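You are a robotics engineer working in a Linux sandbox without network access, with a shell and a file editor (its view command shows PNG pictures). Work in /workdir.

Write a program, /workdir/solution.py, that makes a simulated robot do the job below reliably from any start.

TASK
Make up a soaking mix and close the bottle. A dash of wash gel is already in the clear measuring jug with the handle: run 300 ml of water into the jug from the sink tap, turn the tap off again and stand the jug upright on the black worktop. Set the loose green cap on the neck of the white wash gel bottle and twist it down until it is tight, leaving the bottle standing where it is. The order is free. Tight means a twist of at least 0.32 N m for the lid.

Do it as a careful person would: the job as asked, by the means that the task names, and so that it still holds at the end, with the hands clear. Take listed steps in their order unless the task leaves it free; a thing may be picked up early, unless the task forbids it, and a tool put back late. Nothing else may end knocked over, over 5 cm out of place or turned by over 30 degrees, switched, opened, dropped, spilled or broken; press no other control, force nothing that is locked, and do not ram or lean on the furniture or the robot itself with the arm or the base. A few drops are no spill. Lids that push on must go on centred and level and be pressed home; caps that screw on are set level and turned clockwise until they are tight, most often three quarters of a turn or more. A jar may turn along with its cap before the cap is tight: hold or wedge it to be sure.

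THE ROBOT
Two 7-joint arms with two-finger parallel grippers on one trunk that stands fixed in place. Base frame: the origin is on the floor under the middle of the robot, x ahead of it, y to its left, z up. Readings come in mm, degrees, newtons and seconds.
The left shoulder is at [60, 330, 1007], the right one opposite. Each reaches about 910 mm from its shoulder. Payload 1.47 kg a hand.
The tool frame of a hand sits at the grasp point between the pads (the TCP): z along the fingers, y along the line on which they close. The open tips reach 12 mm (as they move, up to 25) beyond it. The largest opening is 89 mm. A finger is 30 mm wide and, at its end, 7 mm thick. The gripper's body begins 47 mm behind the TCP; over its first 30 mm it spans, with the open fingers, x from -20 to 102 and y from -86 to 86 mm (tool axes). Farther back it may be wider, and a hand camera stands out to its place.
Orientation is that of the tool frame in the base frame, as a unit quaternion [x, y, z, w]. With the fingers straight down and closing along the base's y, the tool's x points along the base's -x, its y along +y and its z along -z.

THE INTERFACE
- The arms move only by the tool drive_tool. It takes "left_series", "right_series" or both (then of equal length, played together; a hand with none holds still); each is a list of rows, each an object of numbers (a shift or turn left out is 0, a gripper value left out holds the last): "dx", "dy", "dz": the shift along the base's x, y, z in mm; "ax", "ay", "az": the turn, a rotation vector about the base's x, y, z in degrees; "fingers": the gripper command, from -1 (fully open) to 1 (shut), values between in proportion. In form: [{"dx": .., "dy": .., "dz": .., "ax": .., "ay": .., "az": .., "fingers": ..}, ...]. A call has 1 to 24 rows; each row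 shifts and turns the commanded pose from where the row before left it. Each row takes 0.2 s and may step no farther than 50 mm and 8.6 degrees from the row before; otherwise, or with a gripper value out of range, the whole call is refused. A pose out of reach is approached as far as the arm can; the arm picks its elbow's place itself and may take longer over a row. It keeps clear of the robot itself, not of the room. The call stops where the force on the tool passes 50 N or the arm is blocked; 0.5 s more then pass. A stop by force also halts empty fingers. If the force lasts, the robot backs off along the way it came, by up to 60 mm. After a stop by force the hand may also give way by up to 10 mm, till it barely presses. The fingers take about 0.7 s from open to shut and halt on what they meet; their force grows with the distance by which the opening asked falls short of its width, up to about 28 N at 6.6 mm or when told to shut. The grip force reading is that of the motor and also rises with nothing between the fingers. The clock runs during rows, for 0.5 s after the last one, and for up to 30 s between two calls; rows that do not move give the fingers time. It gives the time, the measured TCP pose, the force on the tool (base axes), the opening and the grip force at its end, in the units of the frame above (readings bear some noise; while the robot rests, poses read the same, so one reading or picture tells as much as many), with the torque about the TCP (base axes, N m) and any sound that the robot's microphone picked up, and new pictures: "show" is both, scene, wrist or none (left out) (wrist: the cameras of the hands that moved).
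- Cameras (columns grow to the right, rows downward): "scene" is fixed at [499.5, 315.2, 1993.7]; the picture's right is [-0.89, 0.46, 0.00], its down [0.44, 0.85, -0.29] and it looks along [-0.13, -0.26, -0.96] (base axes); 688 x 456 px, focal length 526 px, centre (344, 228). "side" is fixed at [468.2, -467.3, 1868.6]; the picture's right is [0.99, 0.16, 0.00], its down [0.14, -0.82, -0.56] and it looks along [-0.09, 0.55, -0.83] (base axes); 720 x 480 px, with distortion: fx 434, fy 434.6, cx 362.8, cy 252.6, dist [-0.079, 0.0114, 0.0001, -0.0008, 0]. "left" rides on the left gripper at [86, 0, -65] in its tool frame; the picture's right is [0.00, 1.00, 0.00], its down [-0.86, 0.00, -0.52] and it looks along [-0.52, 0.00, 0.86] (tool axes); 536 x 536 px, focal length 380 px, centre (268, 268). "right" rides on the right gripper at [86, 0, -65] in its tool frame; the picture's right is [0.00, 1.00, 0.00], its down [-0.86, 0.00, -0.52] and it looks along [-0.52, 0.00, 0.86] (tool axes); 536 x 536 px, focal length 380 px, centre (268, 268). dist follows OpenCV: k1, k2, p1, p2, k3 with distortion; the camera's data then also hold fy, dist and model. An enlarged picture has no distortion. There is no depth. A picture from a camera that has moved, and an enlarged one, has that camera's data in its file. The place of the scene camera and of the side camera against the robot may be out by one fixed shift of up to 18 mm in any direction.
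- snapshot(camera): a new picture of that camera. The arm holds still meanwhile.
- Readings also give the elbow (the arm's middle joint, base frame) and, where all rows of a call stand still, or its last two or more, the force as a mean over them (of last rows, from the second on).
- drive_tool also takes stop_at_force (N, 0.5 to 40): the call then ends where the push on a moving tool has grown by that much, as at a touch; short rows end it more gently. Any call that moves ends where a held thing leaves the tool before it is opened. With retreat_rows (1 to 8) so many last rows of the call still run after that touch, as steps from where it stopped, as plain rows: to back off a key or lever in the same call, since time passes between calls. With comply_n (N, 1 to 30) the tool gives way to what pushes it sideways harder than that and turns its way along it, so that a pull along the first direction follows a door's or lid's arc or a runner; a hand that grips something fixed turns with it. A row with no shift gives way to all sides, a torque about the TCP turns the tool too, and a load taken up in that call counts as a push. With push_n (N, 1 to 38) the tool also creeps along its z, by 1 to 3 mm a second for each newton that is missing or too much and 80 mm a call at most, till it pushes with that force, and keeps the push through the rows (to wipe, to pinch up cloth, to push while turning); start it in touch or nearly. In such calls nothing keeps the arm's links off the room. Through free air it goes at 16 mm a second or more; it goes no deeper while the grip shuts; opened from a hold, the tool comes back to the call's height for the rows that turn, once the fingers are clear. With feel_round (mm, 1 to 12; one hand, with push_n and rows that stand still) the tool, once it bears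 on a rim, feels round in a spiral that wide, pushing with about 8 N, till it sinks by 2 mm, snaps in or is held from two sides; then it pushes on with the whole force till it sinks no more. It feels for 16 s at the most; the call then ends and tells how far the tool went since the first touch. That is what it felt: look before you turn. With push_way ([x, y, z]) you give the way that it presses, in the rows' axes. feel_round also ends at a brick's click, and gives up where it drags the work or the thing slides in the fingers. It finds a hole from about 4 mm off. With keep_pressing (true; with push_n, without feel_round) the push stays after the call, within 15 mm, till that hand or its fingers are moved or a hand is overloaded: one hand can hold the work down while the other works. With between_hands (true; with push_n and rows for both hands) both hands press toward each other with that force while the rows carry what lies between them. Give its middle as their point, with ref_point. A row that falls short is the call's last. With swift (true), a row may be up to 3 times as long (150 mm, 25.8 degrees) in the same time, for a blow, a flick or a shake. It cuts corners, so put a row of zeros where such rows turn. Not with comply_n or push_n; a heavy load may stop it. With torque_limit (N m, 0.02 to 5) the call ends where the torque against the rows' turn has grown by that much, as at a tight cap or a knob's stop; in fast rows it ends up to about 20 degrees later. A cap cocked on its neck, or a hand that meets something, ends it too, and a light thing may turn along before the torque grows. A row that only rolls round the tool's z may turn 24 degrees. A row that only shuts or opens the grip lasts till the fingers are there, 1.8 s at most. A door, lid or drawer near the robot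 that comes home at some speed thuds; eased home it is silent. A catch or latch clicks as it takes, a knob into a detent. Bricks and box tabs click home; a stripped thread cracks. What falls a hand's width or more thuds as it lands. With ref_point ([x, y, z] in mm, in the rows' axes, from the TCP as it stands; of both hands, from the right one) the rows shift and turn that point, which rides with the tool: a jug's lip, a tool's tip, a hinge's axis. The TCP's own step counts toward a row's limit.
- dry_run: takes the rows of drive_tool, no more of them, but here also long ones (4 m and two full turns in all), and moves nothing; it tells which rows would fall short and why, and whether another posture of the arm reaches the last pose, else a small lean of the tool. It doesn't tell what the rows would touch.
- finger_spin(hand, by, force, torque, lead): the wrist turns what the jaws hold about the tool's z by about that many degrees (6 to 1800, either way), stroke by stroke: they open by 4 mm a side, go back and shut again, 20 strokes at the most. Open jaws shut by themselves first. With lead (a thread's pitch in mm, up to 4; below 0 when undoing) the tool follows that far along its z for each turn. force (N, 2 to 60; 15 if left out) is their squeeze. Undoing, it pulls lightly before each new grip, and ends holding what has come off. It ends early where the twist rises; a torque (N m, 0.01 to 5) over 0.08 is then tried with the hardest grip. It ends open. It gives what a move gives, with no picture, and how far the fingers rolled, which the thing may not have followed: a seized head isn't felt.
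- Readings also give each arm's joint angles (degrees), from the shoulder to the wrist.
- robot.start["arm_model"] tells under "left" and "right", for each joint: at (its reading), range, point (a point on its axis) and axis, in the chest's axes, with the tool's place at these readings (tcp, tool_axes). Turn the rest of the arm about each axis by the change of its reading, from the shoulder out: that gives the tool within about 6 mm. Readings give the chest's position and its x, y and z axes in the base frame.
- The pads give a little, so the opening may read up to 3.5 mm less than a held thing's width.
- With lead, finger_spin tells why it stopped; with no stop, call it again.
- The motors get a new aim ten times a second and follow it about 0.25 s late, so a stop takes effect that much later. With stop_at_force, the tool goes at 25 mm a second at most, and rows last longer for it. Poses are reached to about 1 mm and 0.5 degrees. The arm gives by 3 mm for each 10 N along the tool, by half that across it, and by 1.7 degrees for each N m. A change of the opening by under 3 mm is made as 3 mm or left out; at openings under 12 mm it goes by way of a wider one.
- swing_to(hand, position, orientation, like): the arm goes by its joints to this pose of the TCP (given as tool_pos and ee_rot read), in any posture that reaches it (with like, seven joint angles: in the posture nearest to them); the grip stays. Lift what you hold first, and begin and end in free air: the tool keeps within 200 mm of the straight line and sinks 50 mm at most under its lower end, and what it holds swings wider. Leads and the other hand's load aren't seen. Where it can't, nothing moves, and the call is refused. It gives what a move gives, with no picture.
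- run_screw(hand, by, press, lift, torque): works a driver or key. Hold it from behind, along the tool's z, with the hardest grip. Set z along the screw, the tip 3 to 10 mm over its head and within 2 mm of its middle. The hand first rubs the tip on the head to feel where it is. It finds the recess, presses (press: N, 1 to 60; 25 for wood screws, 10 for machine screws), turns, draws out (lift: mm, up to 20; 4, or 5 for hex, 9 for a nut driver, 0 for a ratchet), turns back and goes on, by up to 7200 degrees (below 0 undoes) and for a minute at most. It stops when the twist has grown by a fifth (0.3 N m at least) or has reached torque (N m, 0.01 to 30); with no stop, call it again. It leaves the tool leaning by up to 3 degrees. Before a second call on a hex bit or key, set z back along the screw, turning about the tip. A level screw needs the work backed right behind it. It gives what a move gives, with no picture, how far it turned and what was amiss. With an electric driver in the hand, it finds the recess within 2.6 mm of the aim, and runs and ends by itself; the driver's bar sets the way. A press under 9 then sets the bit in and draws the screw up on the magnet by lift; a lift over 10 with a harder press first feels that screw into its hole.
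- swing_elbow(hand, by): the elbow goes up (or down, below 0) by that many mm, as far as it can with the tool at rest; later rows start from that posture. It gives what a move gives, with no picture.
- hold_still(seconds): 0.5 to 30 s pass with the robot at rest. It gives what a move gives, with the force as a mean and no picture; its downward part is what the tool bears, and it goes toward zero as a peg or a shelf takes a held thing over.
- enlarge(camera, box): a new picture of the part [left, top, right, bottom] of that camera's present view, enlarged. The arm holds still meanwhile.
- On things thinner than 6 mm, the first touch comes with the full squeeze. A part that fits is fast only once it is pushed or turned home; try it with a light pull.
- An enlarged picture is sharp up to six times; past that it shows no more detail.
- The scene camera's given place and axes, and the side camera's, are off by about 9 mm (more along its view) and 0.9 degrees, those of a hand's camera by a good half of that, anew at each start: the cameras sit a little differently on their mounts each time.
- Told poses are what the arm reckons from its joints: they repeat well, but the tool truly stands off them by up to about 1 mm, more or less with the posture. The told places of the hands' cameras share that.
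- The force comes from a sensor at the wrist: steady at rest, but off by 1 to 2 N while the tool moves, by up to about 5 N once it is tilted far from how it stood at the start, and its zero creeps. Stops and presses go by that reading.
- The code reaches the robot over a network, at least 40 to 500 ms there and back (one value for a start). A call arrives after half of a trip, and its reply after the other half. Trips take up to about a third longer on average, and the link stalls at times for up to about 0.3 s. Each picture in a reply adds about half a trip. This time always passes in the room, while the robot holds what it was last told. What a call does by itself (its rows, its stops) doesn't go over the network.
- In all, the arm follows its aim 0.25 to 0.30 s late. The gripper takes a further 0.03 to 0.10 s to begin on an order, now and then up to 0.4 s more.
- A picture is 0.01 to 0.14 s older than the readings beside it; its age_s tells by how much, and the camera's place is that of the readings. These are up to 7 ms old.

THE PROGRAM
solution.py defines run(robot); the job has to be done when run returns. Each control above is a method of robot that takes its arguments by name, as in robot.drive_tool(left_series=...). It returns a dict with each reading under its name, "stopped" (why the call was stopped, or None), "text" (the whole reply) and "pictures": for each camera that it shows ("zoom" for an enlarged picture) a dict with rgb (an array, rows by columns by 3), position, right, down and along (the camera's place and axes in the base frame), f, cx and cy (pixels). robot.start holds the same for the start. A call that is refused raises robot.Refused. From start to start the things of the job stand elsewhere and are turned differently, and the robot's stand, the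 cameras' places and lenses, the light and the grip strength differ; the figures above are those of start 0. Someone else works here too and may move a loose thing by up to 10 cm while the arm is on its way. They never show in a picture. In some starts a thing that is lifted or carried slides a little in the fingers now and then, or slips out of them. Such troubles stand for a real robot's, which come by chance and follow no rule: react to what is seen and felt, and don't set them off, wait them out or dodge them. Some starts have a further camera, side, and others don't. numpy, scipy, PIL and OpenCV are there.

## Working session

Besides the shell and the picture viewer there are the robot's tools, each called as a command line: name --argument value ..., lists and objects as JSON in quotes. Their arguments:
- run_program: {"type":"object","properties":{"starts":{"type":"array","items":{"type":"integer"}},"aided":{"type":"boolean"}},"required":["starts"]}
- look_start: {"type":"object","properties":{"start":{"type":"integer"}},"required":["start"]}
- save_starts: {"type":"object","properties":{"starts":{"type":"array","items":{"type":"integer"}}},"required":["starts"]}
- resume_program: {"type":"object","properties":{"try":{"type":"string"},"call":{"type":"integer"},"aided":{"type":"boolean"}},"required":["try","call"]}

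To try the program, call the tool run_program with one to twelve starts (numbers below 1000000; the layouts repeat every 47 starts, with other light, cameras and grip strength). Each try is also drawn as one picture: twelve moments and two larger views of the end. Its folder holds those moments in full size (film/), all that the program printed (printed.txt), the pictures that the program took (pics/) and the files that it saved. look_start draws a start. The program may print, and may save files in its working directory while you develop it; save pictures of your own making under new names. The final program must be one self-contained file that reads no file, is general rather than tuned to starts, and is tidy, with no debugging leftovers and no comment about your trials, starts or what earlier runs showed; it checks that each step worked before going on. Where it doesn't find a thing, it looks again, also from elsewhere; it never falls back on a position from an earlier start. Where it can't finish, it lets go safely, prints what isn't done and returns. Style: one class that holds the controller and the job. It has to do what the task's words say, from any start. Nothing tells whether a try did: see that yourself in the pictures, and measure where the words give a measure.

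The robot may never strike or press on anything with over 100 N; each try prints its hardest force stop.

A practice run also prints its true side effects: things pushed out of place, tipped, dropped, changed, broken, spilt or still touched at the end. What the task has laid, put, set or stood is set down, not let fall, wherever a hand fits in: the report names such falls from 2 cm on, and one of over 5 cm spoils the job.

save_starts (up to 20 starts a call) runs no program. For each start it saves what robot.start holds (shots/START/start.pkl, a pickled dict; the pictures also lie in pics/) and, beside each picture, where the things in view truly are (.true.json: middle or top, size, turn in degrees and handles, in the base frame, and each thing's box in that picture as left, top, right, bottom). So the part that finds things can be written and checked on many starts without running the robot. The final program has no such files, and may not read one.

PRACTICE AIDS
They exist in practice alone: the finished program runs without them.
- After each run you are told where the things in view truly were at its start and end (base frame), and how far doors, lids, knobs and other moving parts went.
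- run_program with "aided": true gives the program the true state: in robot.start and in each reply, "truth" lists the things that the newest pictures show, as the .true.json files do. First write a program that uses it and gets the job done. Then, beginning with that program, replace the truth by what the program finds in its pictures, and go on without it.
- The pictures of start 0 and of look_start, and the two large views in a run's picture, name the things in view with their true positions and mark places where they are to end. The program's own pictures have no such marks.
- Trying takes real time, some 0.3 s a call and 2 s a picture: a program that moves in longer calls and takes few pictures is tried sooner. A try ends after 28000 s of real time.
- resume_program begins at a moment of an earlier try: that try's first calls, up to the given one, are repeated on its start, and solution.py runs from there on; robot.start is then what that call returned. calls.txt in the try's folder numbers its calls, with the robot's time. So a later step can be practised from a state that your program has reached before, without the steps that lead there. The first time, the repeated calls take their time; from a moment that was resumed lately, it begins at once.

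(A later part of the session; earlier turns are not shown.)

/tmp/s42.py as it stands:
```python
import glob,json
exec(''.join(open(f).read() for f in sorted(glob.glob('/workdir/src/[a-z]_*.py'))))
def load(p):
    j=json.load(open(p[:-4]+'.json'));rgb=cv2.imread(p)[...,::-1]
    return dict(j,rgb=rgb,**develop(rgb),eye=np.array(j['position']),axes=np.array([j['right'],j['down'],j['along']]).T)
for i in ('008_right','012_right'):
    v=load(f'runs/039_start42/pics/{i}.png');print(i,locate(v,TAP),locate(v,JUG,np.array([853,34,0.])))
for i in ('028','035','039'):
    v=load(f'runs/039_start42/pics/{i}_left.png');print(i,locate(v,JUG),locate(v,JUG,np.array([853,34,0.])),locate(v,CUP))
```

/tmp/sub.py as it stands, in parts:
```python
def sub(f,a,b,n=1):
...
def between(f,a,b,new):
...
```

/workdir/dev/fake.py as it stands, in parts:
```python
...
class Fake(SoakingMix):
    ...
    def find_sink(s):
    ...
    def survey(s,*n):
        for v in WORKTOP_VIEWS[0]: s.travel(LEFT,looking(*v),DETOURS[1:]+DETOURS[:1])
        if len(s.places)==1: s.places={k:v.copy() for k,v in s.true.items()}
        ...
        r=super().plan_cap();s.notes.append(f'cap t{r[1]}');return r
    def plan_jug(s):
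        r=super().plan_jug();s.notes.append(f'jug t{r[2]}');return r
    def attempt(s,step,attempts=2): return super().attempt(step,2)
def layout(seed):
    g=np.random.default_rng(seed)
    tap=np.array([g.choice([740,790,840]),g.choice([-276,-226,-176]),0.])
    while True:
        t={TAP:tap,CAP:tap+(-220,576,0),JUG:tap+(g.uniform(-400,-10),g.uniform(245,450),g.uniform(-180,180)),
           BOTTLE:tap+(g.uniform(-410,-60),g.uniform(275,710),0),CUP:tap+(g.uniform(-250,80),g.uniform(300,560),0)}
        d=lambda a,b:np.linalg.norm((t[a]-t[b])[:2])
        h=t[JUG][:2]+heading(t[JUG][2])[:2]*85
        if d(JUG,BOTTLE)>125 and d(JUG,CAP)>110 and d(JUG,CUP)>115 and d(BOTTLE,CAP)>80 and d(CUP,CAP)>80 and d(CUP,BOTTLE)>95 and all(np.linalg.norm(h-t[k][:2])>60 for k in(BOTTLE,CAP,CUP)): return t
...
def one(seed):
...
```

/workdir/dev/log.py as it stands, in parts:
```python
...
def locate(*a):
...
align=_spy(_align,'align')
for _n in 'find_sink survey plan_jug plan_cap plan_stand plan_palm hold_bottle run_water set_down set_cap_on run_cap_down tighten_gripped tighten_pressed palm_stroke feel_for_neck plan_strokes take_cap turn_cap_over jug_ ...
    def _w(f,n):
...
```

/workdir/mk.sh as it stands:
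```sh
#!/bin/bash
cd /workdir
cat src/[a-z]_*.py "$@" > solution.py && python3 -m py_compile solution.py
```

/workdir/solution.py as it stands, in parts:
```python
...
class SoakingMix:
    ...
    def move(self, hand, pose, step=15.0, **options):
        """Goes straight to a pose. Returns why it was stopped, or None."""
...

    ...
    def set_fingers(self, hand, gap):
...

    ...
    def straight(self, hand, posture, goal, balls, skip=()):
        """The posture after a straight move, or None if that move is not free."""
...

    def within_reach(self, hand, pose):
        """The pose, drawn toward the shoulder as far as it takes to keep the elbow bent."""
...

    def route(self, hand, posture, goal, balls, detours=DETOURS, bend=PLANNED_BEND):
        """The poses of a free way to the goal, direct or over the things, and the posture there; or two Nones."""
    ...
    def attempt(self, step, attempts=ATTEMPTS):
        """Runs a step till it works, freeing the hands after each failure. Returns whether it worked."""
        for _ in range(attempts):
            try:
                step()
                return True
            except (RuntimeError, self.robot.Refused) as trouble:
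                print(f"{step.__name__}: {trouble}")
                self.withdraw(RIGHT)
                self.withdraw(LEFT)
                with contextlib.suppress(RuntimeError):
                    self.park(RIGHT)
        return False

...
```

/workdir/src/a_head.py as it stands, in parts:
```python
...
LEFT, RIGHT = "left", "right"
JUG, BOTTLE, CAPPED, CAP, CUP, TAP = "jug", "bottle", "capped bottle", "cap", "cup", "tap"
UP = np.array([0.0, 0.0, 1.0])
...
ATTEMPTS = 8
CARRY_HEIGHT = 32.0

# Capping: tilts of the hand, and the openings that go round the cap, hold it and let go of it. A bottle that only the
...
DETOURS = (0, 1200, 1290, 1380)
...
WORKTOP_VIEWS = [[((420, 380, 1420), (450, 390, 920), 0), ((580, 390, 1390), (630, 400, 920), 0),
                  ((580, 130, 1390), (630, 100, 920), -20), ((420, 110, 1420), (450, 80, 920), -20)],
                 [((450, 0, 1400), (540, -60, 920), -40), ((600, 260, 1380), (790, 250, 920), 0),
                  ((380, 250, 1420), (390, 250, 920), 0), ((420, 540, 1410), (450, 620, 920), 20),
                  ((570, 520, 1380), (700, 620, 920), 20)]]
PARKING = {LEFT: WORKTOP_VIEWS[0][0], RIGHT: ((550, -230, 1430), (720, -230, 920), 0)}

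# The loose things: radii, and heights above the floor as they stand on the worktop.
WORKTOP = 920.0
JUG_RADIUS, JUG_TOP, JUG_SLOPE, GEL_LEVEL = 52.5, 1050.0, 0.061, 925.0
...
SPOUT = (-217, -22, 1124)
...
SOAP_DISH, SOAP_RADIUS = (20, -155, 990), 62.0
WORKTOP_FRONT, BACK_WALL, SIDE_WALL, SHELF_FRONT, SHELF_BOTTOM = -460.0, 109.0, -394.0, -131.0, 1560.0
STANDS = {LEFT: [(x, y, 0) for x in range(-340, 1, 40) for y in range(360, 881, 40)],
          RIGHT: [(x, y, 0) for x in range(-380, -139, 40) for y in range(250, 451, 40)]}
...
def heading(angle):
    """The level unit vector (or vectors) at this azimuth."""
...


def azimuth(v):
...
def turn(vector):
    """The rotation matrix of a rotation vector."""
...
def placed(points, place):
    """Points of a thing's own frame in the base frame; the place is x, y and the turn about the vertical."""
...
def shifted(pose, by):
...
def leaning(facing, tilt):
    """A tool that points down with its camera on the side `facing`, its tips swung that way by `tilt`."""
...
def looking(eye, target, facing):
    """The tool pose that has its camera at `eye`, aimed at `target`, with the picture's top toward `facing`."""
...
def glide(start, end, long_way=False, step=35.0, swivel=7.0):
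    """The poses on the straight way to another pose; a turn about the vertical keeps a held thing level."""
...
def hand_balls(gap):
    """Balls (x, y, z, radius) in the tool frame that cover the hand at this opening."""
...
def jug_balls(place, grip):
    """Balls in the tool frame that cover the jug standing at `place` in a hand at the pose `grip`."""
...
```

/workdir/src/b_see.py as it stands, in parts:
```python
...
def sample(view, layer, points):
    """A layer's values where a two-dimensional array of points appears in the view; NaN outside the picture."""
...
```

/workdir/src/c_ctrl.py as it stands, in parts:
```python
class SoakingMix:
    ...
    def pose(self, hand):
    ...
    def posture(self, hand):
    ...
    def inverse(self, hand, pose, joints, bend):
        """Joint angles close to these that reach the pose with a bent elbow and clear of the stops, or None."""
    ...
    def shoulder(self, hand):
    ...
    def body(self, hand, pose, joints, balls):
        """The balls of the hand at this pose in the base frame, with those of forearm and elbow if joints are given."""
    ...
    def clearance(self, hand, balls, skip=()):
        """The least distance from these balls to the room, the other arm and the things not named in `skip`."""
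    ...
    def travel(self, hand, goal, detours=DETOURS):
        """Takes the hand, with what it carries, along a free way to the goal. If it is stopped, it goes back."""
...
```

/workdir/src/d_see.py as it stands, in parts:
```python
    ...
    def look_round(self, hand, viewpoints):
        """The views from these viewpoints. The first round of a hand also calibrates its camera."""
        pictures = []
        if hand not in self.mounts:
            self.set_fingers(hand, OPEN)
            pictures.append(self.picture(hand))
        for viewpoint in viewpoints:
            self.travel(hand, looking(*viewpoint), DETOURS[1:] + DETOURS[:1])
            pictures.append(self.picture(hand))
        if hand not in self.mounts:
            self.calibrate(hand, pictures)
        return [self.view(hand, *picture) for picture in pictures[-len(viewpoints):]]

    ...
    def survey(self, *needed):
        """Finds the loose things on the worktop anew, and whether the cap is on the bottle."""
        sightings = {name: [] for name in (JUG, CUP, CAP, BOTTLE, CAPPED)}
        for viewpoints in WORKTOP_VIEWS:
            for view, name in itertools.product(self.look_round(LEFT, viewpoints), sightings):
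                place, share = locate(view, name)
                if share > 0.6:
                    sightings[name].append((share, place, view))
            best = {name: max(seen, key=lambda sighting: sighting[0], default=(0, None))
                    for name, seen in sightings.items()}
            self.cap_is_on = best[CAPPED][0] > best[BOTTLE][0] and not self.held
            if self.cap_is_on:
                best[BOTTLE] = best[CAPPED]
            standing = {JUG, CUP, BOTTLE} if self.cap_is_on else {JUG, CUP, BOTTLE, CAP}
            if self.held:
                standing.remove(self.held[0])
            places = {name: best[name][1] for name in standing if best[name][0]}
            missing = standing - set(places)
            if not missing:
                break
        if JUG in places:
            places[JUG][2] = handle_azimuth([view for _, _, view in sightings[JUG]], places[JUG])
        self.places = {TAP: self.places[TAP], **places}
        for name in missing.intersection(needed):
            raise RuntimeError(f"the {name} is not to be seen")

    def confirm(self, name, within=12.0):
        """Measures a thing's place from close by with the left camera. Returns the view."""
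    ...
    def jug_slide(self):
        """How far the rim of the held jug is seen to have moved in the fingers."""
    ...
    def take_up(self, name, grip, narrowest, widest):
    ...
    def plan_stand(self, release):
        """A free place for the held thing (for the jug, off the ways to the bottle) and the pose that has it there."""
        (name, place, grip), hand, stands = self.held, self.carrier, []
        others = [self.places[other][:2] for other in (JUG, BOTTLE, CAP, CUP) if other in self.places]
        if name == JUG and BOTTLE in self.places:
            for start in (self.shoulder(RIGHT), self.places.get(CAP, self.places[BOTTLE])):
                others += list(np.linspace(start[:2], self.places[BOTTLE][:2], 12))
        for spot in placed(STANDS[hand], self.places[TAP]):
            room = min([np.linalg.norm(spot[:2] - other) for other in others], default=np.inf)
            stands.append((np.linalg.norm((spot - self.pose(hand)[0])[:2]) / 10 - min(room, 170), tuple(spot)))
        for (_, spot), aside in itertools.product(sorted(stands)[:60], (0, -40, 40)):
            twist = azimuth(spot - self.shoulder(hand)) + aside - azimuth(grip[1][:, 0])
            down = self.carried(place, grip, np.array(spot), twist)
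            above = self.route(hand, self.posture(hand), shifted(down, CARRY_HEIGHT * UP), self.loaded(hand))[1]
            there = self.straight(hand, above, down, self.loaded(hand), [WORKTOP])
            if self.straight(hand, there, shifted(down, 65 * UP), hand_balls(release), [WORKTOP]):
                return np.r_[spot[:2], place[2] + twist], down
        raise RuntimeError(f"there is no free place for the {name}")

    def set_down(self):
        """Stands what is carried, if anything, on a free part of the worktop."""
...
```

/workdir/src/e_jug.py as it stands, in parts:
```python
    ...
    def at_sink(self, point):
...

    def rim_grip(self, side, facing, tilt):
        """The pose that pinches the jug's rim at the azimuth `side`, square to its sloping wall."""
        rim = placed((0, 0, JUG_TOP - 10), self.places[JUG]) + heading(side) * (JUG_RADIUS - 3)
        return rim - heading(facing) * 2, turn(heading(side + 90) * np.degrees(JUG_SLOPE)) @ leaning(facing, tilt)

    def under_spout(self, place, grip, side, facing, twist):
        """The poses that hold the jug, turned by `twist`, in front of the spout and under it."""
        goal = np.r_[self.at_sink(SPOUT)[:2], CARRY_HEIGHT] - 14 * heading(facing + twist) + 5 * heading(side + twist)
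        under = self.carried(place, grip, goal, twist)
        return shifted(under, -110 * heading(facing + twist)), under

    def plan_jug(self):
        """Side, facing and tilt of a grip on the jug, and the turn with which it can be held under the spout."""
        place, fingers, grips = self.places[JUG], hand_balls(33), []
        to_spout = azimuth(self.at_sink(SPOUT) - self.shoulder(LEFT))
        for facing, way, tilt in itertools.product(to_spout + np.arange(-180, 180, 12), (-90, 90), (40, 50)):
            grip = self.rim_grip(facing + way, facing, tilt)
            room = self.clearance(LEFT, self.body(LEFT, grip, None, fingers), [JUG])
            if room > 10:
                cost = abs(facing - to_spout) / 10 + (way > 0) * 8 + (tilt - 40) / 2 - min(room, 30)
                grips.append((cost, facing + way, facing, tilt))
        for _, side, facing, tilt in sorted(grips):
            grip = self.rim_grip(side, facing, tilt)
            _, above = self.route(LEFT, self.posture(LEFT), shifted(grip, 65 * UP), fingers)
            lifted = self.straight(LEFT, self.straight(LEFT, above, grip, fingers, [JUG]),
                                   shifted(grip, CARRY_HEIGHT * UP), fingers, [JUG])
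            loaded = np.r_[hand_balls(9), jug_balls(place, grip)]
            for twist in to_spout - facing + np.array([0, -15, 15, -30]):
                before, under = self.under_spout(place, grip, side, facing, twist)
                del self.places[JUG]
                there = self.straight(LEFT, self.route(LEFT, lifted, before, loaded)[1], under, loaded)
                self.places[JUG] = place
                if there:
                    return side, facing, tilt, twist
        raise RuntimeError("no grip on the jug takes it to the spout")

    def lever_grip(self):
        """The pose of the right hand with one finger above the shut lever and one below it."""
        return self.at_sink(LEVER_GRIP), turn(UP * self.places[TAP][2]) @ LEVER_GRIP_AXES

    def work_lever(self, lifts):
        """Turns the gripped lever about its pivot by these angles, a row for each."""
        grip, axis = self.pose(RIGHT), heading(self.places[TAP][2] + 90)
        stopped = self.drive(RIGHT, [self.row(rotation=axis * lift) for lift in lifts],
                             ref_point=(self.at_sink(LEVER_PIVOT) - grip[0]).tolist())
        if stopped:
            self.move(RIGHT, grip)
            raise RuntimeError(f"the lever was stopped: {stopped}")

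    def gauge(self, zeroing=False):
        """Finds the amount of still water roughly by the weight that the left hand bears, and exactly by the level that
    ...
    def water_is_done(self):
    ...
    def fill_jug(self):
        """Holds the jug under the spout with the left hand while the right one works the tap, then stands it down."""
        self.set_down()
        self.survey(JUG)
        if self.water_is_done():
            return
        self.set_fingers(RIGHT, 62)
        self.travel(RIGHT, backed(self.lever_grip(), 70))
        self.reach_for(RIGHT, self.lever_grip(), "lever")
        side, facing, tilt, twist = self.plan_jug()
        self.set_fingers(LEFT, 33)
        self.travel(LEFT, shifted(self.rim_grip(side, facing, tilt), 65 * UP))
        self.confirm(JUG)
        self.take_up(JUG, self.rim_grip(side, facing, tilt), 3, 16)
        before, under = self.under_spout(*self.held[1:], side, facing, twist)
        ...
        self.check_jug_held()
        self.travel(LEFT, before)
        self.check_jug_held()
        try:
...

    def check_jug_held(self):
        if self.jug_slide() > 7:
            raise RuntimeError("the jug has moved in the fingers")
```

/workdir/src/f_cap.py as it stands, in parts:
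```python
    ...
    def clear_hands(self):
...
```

View /workdir/pics/cover_b.png

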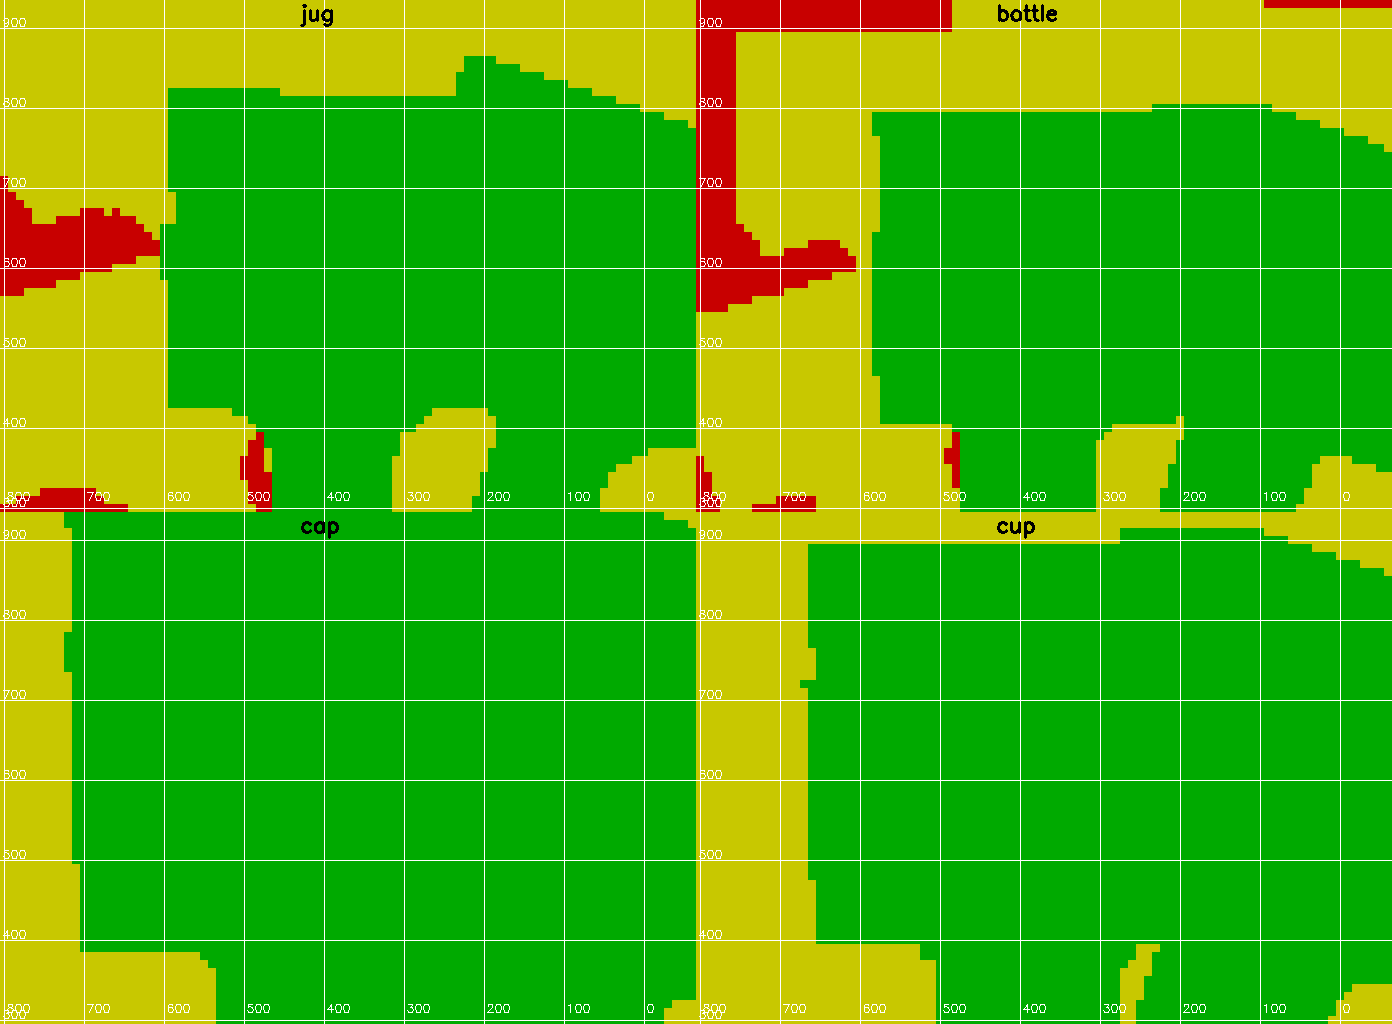

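```bash
cd /workdir; cat > /tmp/fp.py <<'E'
import glob,re,numpy as np,collections
T=collections.defaultdict(list);F=collections.defaultdict(list);B=collections.defaultdict(list)
for f in sorted(glob.glob('runs/03[3-8]*/log.txt')):
    t=open(f).read()
    for m in re.finditer(r'>> survey(.*?)<< survey (\{.*?\})',t,re.S):
        d=eval(m.group(2));best=collections.defaultdict(float)
        for n,p,s in re.findall(r'locate ([a-z ]+) \[(.*?)\] ([\d.]+)',m.group(1)):
            p=np.array(p.split(),float);k='bottle' if 'capped' in n else n
            if k in d and np.linalg.norm(p[:2]-d[k][:2])<12: T[n].append(float(s));best[n]=max(best[n],float(s))
            else: F[n].append((float(s),f[5:18],p[:2].tolist(),[o for o in d if np.linalg.norm(p[:2]-d[o][:2])<90]))
        for n in best: B[n].append(best[n])
for n in T: print(n,'true',len(T[n]),np.percentile(T[n],[0,5,25,50]),'best per survey',np.percentile(B[n],[0,5,25,50]),'\n   false',len(F[n]),sorted(F[n])[::-1][:6])
E
python3 /tmp/fp.py
```

```text
jug true 281 [0.36 0.44 0.68 0.87] best per survey [0.67   0.84   0.8825 0.92  ] 
   false 0 []
cup true 391 [0.37 0.58 0.75 0.8 ] best per survey [0.6  0.68 0.8  0.84] 
   false 11 [(0.44, '037_start116/', [252.5, 255.3], []), (0.43, '036_start30/l', [586.7, 215.0], ['bottle']), (0.39, '036_start30/l', [586.4, 215.5], ['bottle']), (0.39, '036_start27/l', [455.8, 208.2], ['bottle']), (0.38, '034_start142/', [569.5, 128.7], ['jug']), (0.37, '037_start142/', [569.4, 129.0], ['jug'])]
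cap true 437 [0.37 0.58 0.65 0.9 ] best per survey [0.86 0.93 0.97 0.98] 
   false 6 [(0.57, '036_start21/l', [683.8, 188.9], ['bottle']), (0.53, '036_start21/l', [683.1, 189.1], ['bottle']), (0.43, '038_start211/', [395.9, 150.7], ['bottle']), (0.38, '034_start113/', [468.4, 128.2], ['bottle']), (0.36, '038_start66/l', [465.6, 127.2], ['bottle']), (0.35, '038_start211/', [413.8, 155.9], ['bottle'])]
bottle true 232 [0.38   0.48   0.7675 0.93  ] best per survey [0.62 0.78 0.91 0.96] 
   false 27 [(0.46, '034_start106/', [290.5, 281.7], []), (0.42, '038_start152/', [457.5, 77.6], []), (0.42, '037_start152/', [500.1, 195.8], ['cap']), (0.42, '037_start152/', [478.7, 315.3], ['cap']), (0.41, '037_start152/', [476.7, 369.8], []), (0.41, '034_start144/', [520.2, 234.0], [])]
capped bottle true 73 [0.35 0.35 0.39 0.41] best per survey [0.35  0.35  0.4   0.415] 
   false 1 [(0.39, '033_start103/', [570.7, 156.8], ['jug'])]
```

```bash
cd /workdir; cat > /tmp/wall2.py <<'E'
exec(open('/tmp/s42.py').read().split("for i in")[0])
for st in range(32,44):
    ps=sorted(glob.glob(f'runs/039_start{st}/pics/*_right.png'))
    v=load(ps[3]);place,sh=locate(v,TAP)
    xs=np.arange(105,200.);pts=placed(np.stack(np.broadcast_arrays(xs[:,None],np.arange(40,180,4.),920),-1),place)
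    prof=np.nanmedian(sample(v,'grey',pts),1);d=prof[:-4]-prof[4:];
    print(st,np.round(place),'%.2f'%sh,'darkest',xs[np.nanargmin(prof)],'edge',xs[2+np.nanargmax(d[8:])+8])
E
python3 /tmp/wall2.py 2>&1 | grep -v Warn
```

```text
32 [ 784. -223.    1.] 0.52 darkest 148.0 edge 144.0
33 [ 835. -229.   -0.] 0.77 darkest 154.0 edge 150.0
34 [ 789. -176.   -0.] 0.75 darkest 152.0 edge 148.0
35 [ 738. -279.   -0.] 0.40 darkest 166.0 edge 151.0
36 [ 789. -179.    0.] 0.68 darkest 156.0 edge 152.0
37 [ 735. -230.    0.] 0.35 darkest 143.0 edge 141.0
38 [ 786. -231.    0.] 0.50 darkest 148.0 edge 144.0
39 [ 796. -240.    0.] 0.32 darkest 146.0 edge 141.0
40 [ 787. -178.    0.] 0.76 darkest 150.0 edge 145.0
41 [ 782. -175.    0.] 0.70 darkest 152.0 edge 148.0
42 [ 788. -225.    0.] 0.53 darkest 149.0 edge 145.0
43 [ 786. -265.    1.] 0.38 darkest 141.0 edge 138.0
```

```bash
cd /workdir; cat /tmp/sub.py; python3 - <<'E'
import sys;sys.path.insert(0,'/tmp')
from sub import sub
sub('src/a_head.py','''                 [((450, 0, 1400), (540, -60, 920), -40), ((600, 260, 1380), (790, 250, 920), 0),
                  ((380, 250, 1420), (390, 250, 920), 0), ((420, 540, 1410), (450, 620, 920), 20),
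                  ((570, 520, 1380), (700, 620, 920), 20)]]
''','''                 [((360, 0, 1420), (370, -30, 920), -20), ((600, 70, 1380), (840, -10, 920), -20),
                  ((620, 290, 1380), (850, 290, 920), 0), ((590, 500, 1380), (790, 560, 920), 20),
                  ((510, 580, 1400), (580, 650, 920), 20), ((360, 520, 1420), (380, 560, 920), 10),
                  ((350, 260, 1420), (360, 260, 920), 0)]]
''')
sub('src/a_head.py','-460.0, 109.0,','-460.0, 142.0,')
sub('src/a_head.py','''# The loose things: radii''','''# The share of a thing's outline that makes a sighting sure. Nothing else looks like the jug, so less will do for that.
SURE_SHARE, JUG_SHARE = 0.6, 0.42

# The loose things: radii''')
sub('src/d_see.py','''                if share > 0.6:
''','''                if share > (JUG_SHARE if name == JUG else SURE_SHARE):
''')
sub('src/d_see.py','''            places = {name: best[name][1] for name in standing if best[name][0]}
            missing = standing - set(places)
            if not missing:
                break
''','''            if all(best[name][0] > SURE_SHARE for name in standing):
                break
        places = {name: best[name][1] for name in standing if best[name][0]}
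''')
sub('src/d_see.py','''        for name in missing.intersection(needed):
''','''        for name in standing.intersection(needed) - set(places):
''')
sub('dev/fake.py','''        for v in WORKTOP_VIEWS[0]: s.travel''','''        for v in WORKTOP_VIEWS[0]+WORKTOP_VIEWS[1]*bool(os.environ.get('R2')): s.travel''')
sub('dev/fake.py','''JUG:tap+(g.uniform(-400,-10),g.uniform(245,450)''','''JUG:tap+(g.uniform(*eval(os.environ.get('JX','-400,85'))),g.uniform(235,480)''')
sub('dev/fake.py','''BOTTLE:tap+(g.uniform(-410,-60),g.uniform(275,710),0)''','''BOTTLE:tap+(g.uniform(*eval(os.environ.get('BX','-415,-60'))),g.uniform(265,730),0)''')
E
./mk.sh; python3 dev/cover.py d; R2=1 JX=-10,88 timeout 560 python3 dev/fake.py 0 80
```

```text
def sub(f,a,b,n=1):
    p='/workdir/'+(f if '/' in f else 'src/'+f);s=open(p).read();assert s.count(a)>=1,(f,a);open(p,'w').write(s.replace(a,b) if n==0 else s.replace(a,b,n))
def between(f,a,b,new):
    p='/workdir/'+(f if '/' in f else 'src/'+f);s=open(p).read();i=s.index(a);j=len(s) if b is None else s.index(b,i);open(p,'w').write(s[:i]+new+s[j:])
[('turn t0 s100', 44), ('jug t40', 43), ('held', 41), ('cap t0', 39), ('cap t15', 22), ('palm t12 s84', 22), ('jug t50', 19), ('turn t15 s100', 18), ('cap t25', 8), ('turn t25 s70', 5), ('palm t22 s49', 4), ('palm t22 s84', 3), ('turn t25 s100', 2), ('cap t45', 2), ('turn t25 s45', 1), ('turn t15 s70', 1), ('palm t12 s49', 1)]
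dist [   0.  1144.5 1819.4 2138. ] cpu [ 4.8  14.51 17.7 ]
0 {'tap': [840, -226], 'cap': [620, 350], 'jug': [856, 19, -174], 'bot': [714, 463], 'cup': [790, 264]} ['jug t50'] ['fill_jug: no grip on the jug takes it to the spout', 'close_bottle: the left hand finds no free way', 'Not done: the cap'] 951 10.1
1 {'tap': [790, -226], 'cap': [570, 350], 'jug': [873, 44, 162], 'bot': [486, 236], 'cup': [813, 180]} ['cap t0', 'turn t0 s100', 'held'] ['fill_jug: no grip on the jug takes it to the spout', 'Not done: the water'] 0 6.9
5 {'tap': [840, -176], 'cap': [620, 400], 'jug': [909, 185, -77], 'bot': [444, 267], 'cup': [725, 136]} ['cap t0', 'turn t0 s100', 'held'] ['fill_jug: no grip on the jug takes it to the spout', 'Not done: the water'] 0 11.2
7 {'tap': [840, -226], 'cap': [620, 350], 'jug': [908, 124, -71], 'bot': [524, 158], 'cup': [737, 205]} ['cap t0', 'turn t0 s100', 'palm t12 s84 R673'] ['fill_jug: no grip on the jug takes it to the spout', 'Not done: the water'] 0 15.8
8 {'tap': [840, -276], 'cap': [620, 300], 'jug': [866, 29, -174], 'bot': [489, 173], 'cup': [720, 184]} ['cap t0', 'turn t0 s100', 'held'] ['fill_jug: no grip on the jug takes it to the spout', 'Not done: the water'] 0 14.5
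10 {'tap': [840, -176], 'cap': [620, 400], 'jug': [897, 97, -90], 'bot': [734, 368], 'cup': [676, 163]} ['cap t25', 'turn t25 s70', 'palm t22 s49 R971'] ['fill_jug: no grip on the jug takes it to the spout', 'Not done: the water'] 0 17.6
11 {'tap': [740, -276], 'cap': [520, 300], 'jug': [779, 106, -170], 'bot': [378, 421], 'cup': [513, 58]} ['jug t40'] ['close_bottle: the left hand finds no free way', 'Not done: the cap'] 1636 1.1
12 {'tap': [790, -276], 'cap': [570, 300], 'jug': [873, 5, -115], 'bot': [499, 96], 'cup': [761, 54]} ['cap t0', 'turn t0 s100', 'held'] ['fill_jug: no grip on the jug takes it to the spout', 'Not done: the water'] 0 12.0
14 {'tap': [740, -176], 'cap': [520, 400], 'jug': [780, 115, 54], 'bot': [670, 228], 'cup': [643, 356]} ['jug t40'] ['close_bottle: the left hand finds no free way', 'Not done: the cap'] 1025 1.0
18 {'tap': [840, -226], 'cap': [620, 350], 'jug': [877, 39, -67], 'bot': [686, 461], 'cup': [883, 321]} ['cap t15', 'turn t25 s100', 'palm t22 s84 R1009'] ['fill_jug: no grip on the jug takes it to the spout', 'Not done: the water'] 0 17.7
19 {'tap': [790, -226], 'cap': [570, 350], 'jug': [871, 76, -158], 'bot': [485, 373], 'cup': [798, 214]} ['jug t50'] ['close_bottle: the left hand finds no free way', 'Not done: the cap'] 1015 2.0
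20 {'tap': [840, -276], 'cap': [620, 300], 'jug': [898, 69, 50], 'bot': [521, 129], 'cup': [614, 38]} ['cap t0', 'turn t0 s100', 'held'] ['fill_jug: no grip on the jug takes it to the spout', 'Not done: the water'] 0 13.4
24 {'tap': [790, -276], 'cap': [570, 300], 'jug': [839, -31, -60], 'bot': [509, 71], 'cup': [752, 138]} ['cap t0', 'turn t0 s100', 'held'] ['fill_jug: no grip on the jug takes it to the spout', 'Not done: the water'] 0 16.3
26 {'tap': [840, -226], 'cap': [620, 350], 'jug': [884, 52, 2], 'bot': [546, 487], 'cup': [762, 127]} ['cap t0', 'turn t0 s100', 'palm t12 s84 R951'] ['fill_jug: no grip on the jug takes it to the spout', 'Not done: the water'] 0 16.1
32 {'tap': [840, -276], 'cap': [620, 300], 'jug': [886, 51, -64], 'bot': [669, 441], 'cup': [909, 199]} ['cap t15', 'turn t15 s70', 'palm t12 s49 R983'] ['fill_jug: no grip on the jug takes it to the spout', 'Not done: the water'] 0 15.9
34 {'tap': [740, -276], 'cap': [520, 300], 'jug': [828, 182, -138], 'bot': [463, 419], 'cup': [520, 105]} ['jug t40'] ['close_bottle: the left hand finds no free way', 'Not done: the cap'] 1250 0.9
37 {'tap': [740, -176], 'cap': [520, 400], 'jug': [748, 86, 125], 'bot': [573, 203], 'cup': [533, 308]} ['jug t40'] ['close_bottle: the left hand finds no free way', 'Not done: the cap'] 1605 1.1
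45 {'tap': [840, -226], 'cap': [620, 350], 'jug': [899, 20, 72], 'bot': [574, 211], 'cup': [641, 102]} ['cap t0', 'turn t0 s100', 'held'] ['fill_jug: no grip on the jug takes it to the spout', 'Not done: the water'] 0 11.9
50 {'tap': [840, -176], 'cap': [620, 400], 'jug': [912, 193, 170], 'bot': [509, 390], 'cup': [611, 268]} ['cap t0', 'turn t0 s100', 'held'] ['fill_jug: no grip on the jug takes it to the spout', 'Not done: the water'] 0 11.2
53 {'tap': [840, -276], 'cap': [620, 300], 'jug': [900, 40, 156], 'bot': [462, 299], 'cup': [860, 204]} ['cap t0', 'turn t0 s100', 'held'] ['fill_jug: no grip on the jug takes it to the spout', 'Not done: the water'] 0 10.0
55 {'tap': [840, -176], 'cap': [620, 400], 'jug': [905, 141, -13], 'bot': [540, 480], 'cup': [694, 279]} ['cap t0', 'turn t0 s100', 'palm t12 s84 R942'] ['fill_jug: no grip on the jug takes it to the spout', 'Not done: the water'] 0 14.1
56 {'tap': [790, -176], 'cap': [570, 400], 'jug': [876, 145, -108], 'bot': [477, 422], 'cup': [648, 268]} ['jug t50'] ['close_bottle: the left hand finds no free way', 'Not done: the cap'] 1036 1.9
59 {'tap': [840, -226], 'cap': [620, 350], 'jug': [840, 69, -140], 'bot': [548, 202], 'cup': [653, 106]} ['jug t50'] ['close_bottle: the left hand finds no free way', 'Not done: the cap'] 1297 4.8
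63 {'tap': [790, -226], 'cap': [570, 350], 'jug': [877, 57, 2], 'bot': [446, 119], 'cup': [661, 149]} ['cap t0', 'turn t0 s100', 'held'] ['fill_jug: no grip on the jug takes it to the spout', 'Not done: the water'] 0 14.6
66 {'tap': [840, -176], 'cap': [620, 400], 'jug': [898, 77, 45], 'bot': [593, 484], 'cup': [624, 238]} ['cap t45', 'turn t0 s100', 'palm t12 s84 R973'] ['fill_jug: no grip on the jug takes it to the spout', 'Not done: the water'] 0 13.2
67 {'tap': [840, -226], 'cap': [620, 350], 'jug': [884, 89, 130], 'bot': [484, 129], 'cup': [723, 171]} ['cap t0', 'turn t0 s100', 'held'] ['fill_jug: no grip on the jug takes it to the spout', 'Not done: the water'] 0 16.7
74 {'tap': [740, -176], 'cap': [520, 400], 'jug': [732, 96, 145], 'bot': [361, 183], 'cup': [575, 216]} ['jug t40'] ['close_bottle: the left hand finds no free way', 'Not done: the cap'] 1422 1.0
```

View /workdir/pics/cover_d.png

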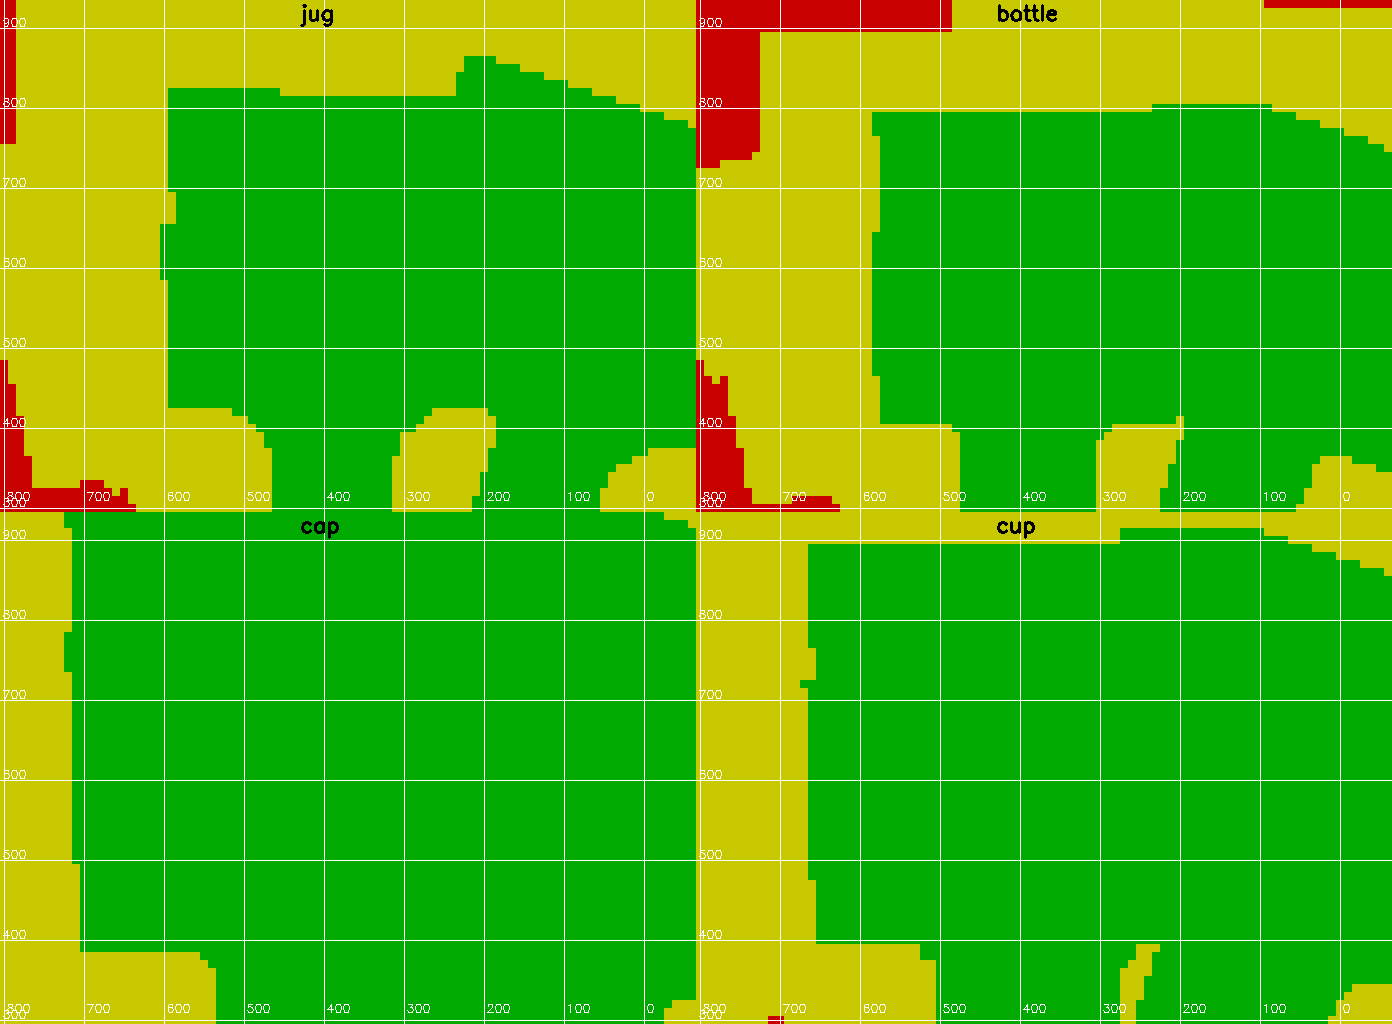

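```bash
cd /workdir; cat > /tmp/r1.py <<'E'
import os,sys
sys.argv=['x'];__name__='m'
exec(open('dev/fake.py').read())
t=layout(3);s=Fake(t,3)
print(s.arms[LEFT]['limits'],s.shoulder(LEFT))
s.places[TAP]=t[TAP];s.find_sink();s.survey()
for bend in (42,35,28,20):
  out=[]
  for tilt in (40,50,60,70):
    for z in (1040,1105):
        q=s.posture(LEFT)[1];pose=s.pose(LEFT);sh=s.shoulder(LEFT)
        for p in glide(pose,(np.r_[(sh+heading(-20)*650)[:2],z],leaning(-20,tilt))): q=s.inverse(LEFT,p,q,bend)
        for r in range(650,1000,2):
            q=s.inverse(LEFT,(np.r_[(sh+heading(-20)*r)[:2],z],leaning(-20,tilt)),q,bend)
            if q is None: break
        out.append(f't{tilt} z{z}: {r}')
  print(bend,out)
os.environ['R2']='1';os.environ['JX']='-10,88'
for seed in (11,14,19,34,37,56,59,74,0):
    t=layout(seed);s=Fake(t,seed%20);s.find_sink();s.fill_jug() if seed else 0;s.clear_hands()
    for v in WORKTOP_VIEWS[0]+WORKTOP_VIEWS[1]:
        try: s.travel(LEFT,looking(*v),DETOURS[1:]+DETOURS[:1])
        except RuntimeError as e: print(seed,v,e,np.round(s.posture(LEFT)[1]),s.clearance(LEFT,s.body(LEFT,looking(*v),None,hand_balls(88))))
E
python3 /tmp/r1.py; grep -h "l n=1  {'fingers': 1.0}" runs/03[78]*/log.txt | grep -o " g [0-9.]* " | sort -n -k2 | uniq -c | head -30; grep -h "<< plan_jug" runs/03[3-8]*/log.txt | grep -o ", [45]0," | sort | uniq -c
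```

```text
[[-175. -116. -175.   -3. -175.  -95. -175.]
 [ 175.  118.  175.  181.  175.  178.  175.]] [  60.066  329.988 1006.9  ]
42 ['t40 z1040: 834', 't40 z1105: 812', 't50 z1040: 864', 't50 z1105: 848', 't60 z1040: 886', 't60 z1105: 874', 't70 z1040: 894', 't70 z1105: 888']
35 ['t40 z1040: 840', 't40 z1105: 818', 't50 z1040: 870', 't50 z1105: 854', 't60 z1040: 892', 't60 z1105: 880', 't70 z1040: 900', 't70 z1105: 894']
28 ['t40 z1040: 844', 't40 z1105: 822', 't50 z1040: 874', 't50 z1105: 856', 't60 z1040: 896', 't60 z1105: 882', 't70 z1040: 904', 't70 z1105: 898']
20 ['t40 z1040: 844', 't40 z1105: 822', 't50 z1040: 874', 't50 z1105: 858', 't60 z1040: 896', 't60 z1105: 884', 't70 z1040: 906', 't70 z1105: 898']
11 ((350, 260, 1420), (360, 260, 920), 0) the left hand finds no free way [-136.   58.  156.  101.  -43.  100.   14.] 209.51694186463115
14 ((350, 260, 1420), (360, 260, 920), 0) the left hand finds no free way [-133.   59.  156.  100.  -45.  102.   15.] 240.15978810556203
19 ((350, 260, 1420), (360, 260, 920), 0) the left hand finds no free way [-137.   58.  156.  101.  -43.  100.   13.] 241.53551284781807
34 ((350, 260, 1420), (360, 260, 920), 0) the left hand finds no free way [-143.   56.  156.  101.  -38.   96.   10.] 240.15978810556203
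37 ((350, 260, 1420), (360, 260, 920), 0) the left hand finds no free way [-144.   55.  156.  101.  -37.   96.    9.] 240.15978810556203
56 ((420, 110, 1420), (450, 80, 920), -20) the left hand finds no free way [-128.   14.  155.   93.   -9.   61.    8.] 220.7095756226811
56 ((350, 260, 1420), (360, 260, 920), 0) the left hand finds no free way [-144.   55.  156.  101.  -37.   96.    9.] 252.20363226293523
59 ((350, 260, 1420), (360, 260, 920), 0) the left hand finds no free way [-141.   56.  156.  101.  -39.   97.   11.] 275.2227726737205
74 ((350, 260, 1420), (360, 260, 920), 0) the left hand finds no free way [-142.   56.  156.  101.  -39.   97.   10.] 182.6708654335405
      2  g 8.6 
      4  g 8.7 
      9  g 8.8 
      1  g 8.9 
      1  g 9.1 
      4  g 9.2 
      3  g 9.3 
      1  g 36.7 
      4  g 36.8 
      2  g 36.9 
      1  g 37.0 
     21  g 37.1 
     22  g 37.2 
     13  g 37.3 
      8  g 37.4 
     10  g 37.5 
     23  g 37.6 
     15  g 37.7 
     59 , 40,
```

```bash
cd /workdir; python3 - <<'E'
import sys;sys.path.insert(0,'/tmp')
from sub import sub,between
between('e_jug.py','    def rim_grip(','    def under_spout','''    def rim_grip(self, side, facing, tilt, rise=0.0):
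        """The pose that pinches the jug's rim at the azimuth `side`, square to its sloping wall, or one on the way up
        from there. A flatter hand takes less of the rim, and rises backward."""
        flat = tilt - FILLING_TILT
        rim = placed((0, 0, JUG_TOP - 10 + flat / 3), self.places[JUG]) + heading(side) * (JUG_RADIUS - 3 - flat / 7)
        return (rim + heading(facing) * (flat / 7 - 2 - rise * flat / 32) + UP * rise,
                turn(heading(side + 90) * np.degrees(JUG_SLOPE)) @ leaning(facing, tilt))

    def rim_grips(self, tilt):
        """The side and facing of each free grip on the jug, the best first, and the posture that has it lifted."""
        fingers, grips = hand_balls(JUG_APPROACH), []
        to_spout = azimuth(self.at_sink(SPOUT) - self.shoulder(LEFT))
        for aside, way in itertools.product(range(-180, 180, 12), (-90, 90)):
            side, facing = to_spout + aside + way, to_spout + aside
            grip = self.rim_grip(side, facing, tilt)
            room = self.clearance(LEFT, self.body(LEFT, grip, None, fingers), [JUG])
            if room > 10 and np.linalg.norm(self.within_reach(LEFT, grip)[0] - grip[0]) < 20:
                grips.append((abs(aside) / 10 + (way > 0) * 8 - min(room, 30), side, facing))
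        for _, side, facing in sorted(grips):
            there = self.route(LEFT, self.posture(LEFT), self.rim_grip(side, facing, tilt, 65), fingers)[1]
            for rise in (0, CARRY_HEIGHT):
                there = self.straight(LEFT, there, self.rim_grip(side, facing, tilt, rise), fingers, [JUG])
            if there:
                yield side, facing, there

''')
between('e_jug.py','    def plan_jug(','    def lever_grip','''    def plan_jug(self):
        """Side and facing of a grip on the jug and the turn with which it can be held under the spout, or None."""
        place, to_spout = self.places[JUG], azimuth(self.at_sink(SPOUT) - self.shoulder(LEFT))
        for side, facing, lifted in self.rim_grips(FILLING_TILT):
            grip = self.rim_grip(side, facing, FILLING_TILT)
            loaded = np.r_[hand_balls(9), jug_balls(place, grip)]
            for twist in to_spout - facing + np.array([0, -15, 15, -30]):
                before, under = self.under_spout(place, grip, side, facing, twist)
                del self.places[JUG]
                there = self.straight(LEFT, self.route(LEFT, lifted, before, loaded)[1], under, loaded)
                self.places[JUG] = place
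                if there:
                    return side, facing, twist
        return None

    def take_jug(self, side, facing, tilt):
        self.set_fingers(LEFT, JUG_APPROACH)
        self.travel(LEFT, self.rim_grip(side, facing, tilt, 65))
        self.confirm(JUG)
        grip, lifted = (self.rim_grip(side, facing, tilt, rise) for rise in (0, CARRY_HEIGHT))
        self.take_up(JUG, grip, *JUG_WIDTHS)
        self.move(LEFT, shifted(self.pose(LEFT), lifted[0] - grip[0]))
        self.check_jug_held()

    def check_jug_held(self):
        if self.jug_slide() > 7:
            raise RuntimeError("the jug has moved in the fingers")

    def fetch_jug(self):
        """Stands the jug where it is easier to take; if need be with a flatter hand, which reaches farther."""
        for tilt in JUG_TILTS:
            for side, facing, _ in self.rim_grips(tilt):
                self.take_jug(side, facing, tilt)
                self.set_down()
                self.survey(JUG)
                return
        raise RuntimeError("the left hand finds no grip on the jug")

''')
between('e_jug.py','        side, facing, tilt, twist = self.plan_jug()','        self.travel(LEFT, before)','''        plan = self.plan_jug()
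        if plan is None:
            self.fetch_jug()
            plan = self.plan_jug()
        if plan is None:
            raise RuntimeError("no grip on the jug takes it to the spout")
        self.take_jug(*plan[:2], FILLING_TILT)
        before, under = self.under_spout(*self.held[1:], *plan)
''')
s=open('src/e_jug.py').read();i=s.rindex('\n    def check_jug_held');open('src/e_jug.py','w').write(s[:i])
sub('a_head.py','''CARRY_HEIGHT = 32.0
''','''CARRY_HEIGHT, EASY_REACH = 32.0, 740.0

# The grip on the jug's rim: the hand's tilt under the spout and its tilts to fetch the jug, and the openings that go
# over the rim and hold it.
FILLING_TILT, JUG_TILTS, JUG_APPROACH, JUG_WIDTHS = 40, (40, 50, 60), 33, (3, 18)
''')
sub('d_see.py','''        """The views from these viewpoints. The first round of a hand also calibrates its camera."""
''','''        """The views from these viewpoints, or from where the hand is if it does not get to one. The first round of a
        hand also calibrates its camera."""
''')
sub('d_see.py','''            self.travel(hand, looking(*viewpoint), DETOURS[1:] + DETOURS[:1])
''','''            with contextlib.suppress(RuntimeError):
                self.travel(hand, looking(*viewpoint), DETOURS[1:] + DETOURS[:1])
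''')
sub('d_see.py','''        """A free place for the held thing (for the jug, off the ways to the bottle) and the pose that has it there."""
''','''        """A free place for the held thing and the pose that has it there. The jug keeps off the ways to the bottle, and
        what is to be taken up again stays within easy reach."""
''')
sub('d_see.py','''        for spot in placed(STANDS[hand], self.places[TAP]):
            room = min([np.linalg.norm(spot[:2] - other) for other in others], default=np.inf)
            stands.append((np.linalg.norm((spot - self.pose(hand)[0])[:2]) / 10 - min(room, 170), tuple(spot)))
''','''        reach = np.inf if name == JUG and self.water_is_done() else EASY_REACH
        for spot in placed(STANDS[hand], self.places[TAP]):
            room = min([np.linalg.norm(spot[:2] - other) for other in others], default=np.inf)
            way, away = (np.linalg.norm((spot - start)[:2]) for start in (self.pose(hand)[0], self.shoulder(LEFT)))
            stands.append((way / 10 - min(room, 170) + 3 * max(away - reach, 0), tuple(spot)))
''')
sub('dev/fake.py','''    def plan_jug(s):
        r=super().plan_jug();s.notes.append(f'jug t{r[2]}');return r
''','''    def take_jug(s,*a):
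        super().take_jug(*a);s.notes.append(f'jug t{a[2]}')
    def fetch_jug(s):
        s.notes.append('fetch');super().fetch_jug()
''')
sub('dev/fake.py','''bool(os.environ.get('R2')): s.travel(LEFT,looking(*v),DETOURS[1:]+DETOURS[:1])''','''bool(os.environ.get('R2')):
            try: s.travel(LEFT,looking(*v),DETOURS[1:]+DETOURS[:1])
            except RuntimeError: s.notes.append(f'skip{v[0]}')''')
sub('dev/log.py','find_sink survey plan_jug','find_sink survey fetch_jug take_jug plan_jug')
E
tail -32 src/e_jug.py; ./mk.sh; awk 'length>120' solution.py; R2=1 JX=-10,88 timeout 560 python3 dev/fake.py 0 80
```

```text
        self.rest(FOAM_TIME)
        self.tap_is_shut = self.gauge() < 3
        if not self.water_is_done():
            raise RuntimeError("too little water gets into the jug" if self.tap_is_shut else "the tap still runs")

    def fill_jug(self):
        """Holds the jug under the spout with the left hand while the right one works the tap, then stands it down."""
        self.set_down()
        self.survey(JUG)
        if self.water_is_done():
            return
        self.set_fingers(RIGHT, 62)
        self.travel(RIGHT, backed(self.lever_grip(), 70))
        self.reach_for(RIGHT, self.lever_grip(), "lever")
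        plan = self.plan_jug()
        if plan is None:
            self.fetch_jug()
            plan = self.plan_jug()
        if plan is None:
            raise RuntimeError("no grip on the jug takes it to the spout")
        self.take_jug(*plan[:2], FILLING_TILT)
        before, under = self.under_spout(*self.held[1:], *plan)
        self.travel(LEFT, before)
        self.check_jug_held()
        try:
            self.move(LEFT, under)
            self.run_water()
        finally:
            self.withdraw(RIGHT)
            self.move(LEFT, before)
        self.set_down()
        self.confirm(JUG, 35.0)
[('jug t40', 78), ('turn t0 s100', 51), ('held', 51), ('cap t0', 44), ('fetch', 35), ('jug t50', 30), ('cap t15', 24), ('palm t12 s84', 21), ('turn t15 s100', 18), ('skip(350, 260, 1420)', 11), ('cap t25', 9), ('palm t22 s49', 4), ('turn t25 s70', 4), ('turn t25 s45', 3), ('jug t60', 3), ('cap t45', 3), ('skip(360, 0, 1420)', 2), ('turn t15 s70', 2), ('turn t25 s100', 2), ('palm t22 s84', 2), ('skip(420, 110, 1420)', 2), ('palm t32 s49', 1), ('palm t12 s49', 1), ('skip(360, 520, 1420)', 1)]
dist [1051.1 1429.5 2272.6 3048. ] cpu [ 3.6  6.9 11.3]
45 {'tap': [840, -226], 'cap': [620, 350], 'jug': [899, 20, 72], 'bot': [574, 211], 'cup': [641, 102]} ['fetch', 'cap t0', 'turn t0 s100', 'held'] ['fill_jug: the left hand finds no grip on the jug', 'Not done: the water'] 0 2.4
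53 {'tap': [840, -276], 'cap': [620, 300], 'jug': [900, 40, 156], 'bot': [462, 299], 'cup': [860, 204]} ['fetch', 'cap t0', 'turn t0 s100', 'held'] ['fill_jug: the left hand finds no grip on the jug', 'Not done: the water'] 0 2.6
```

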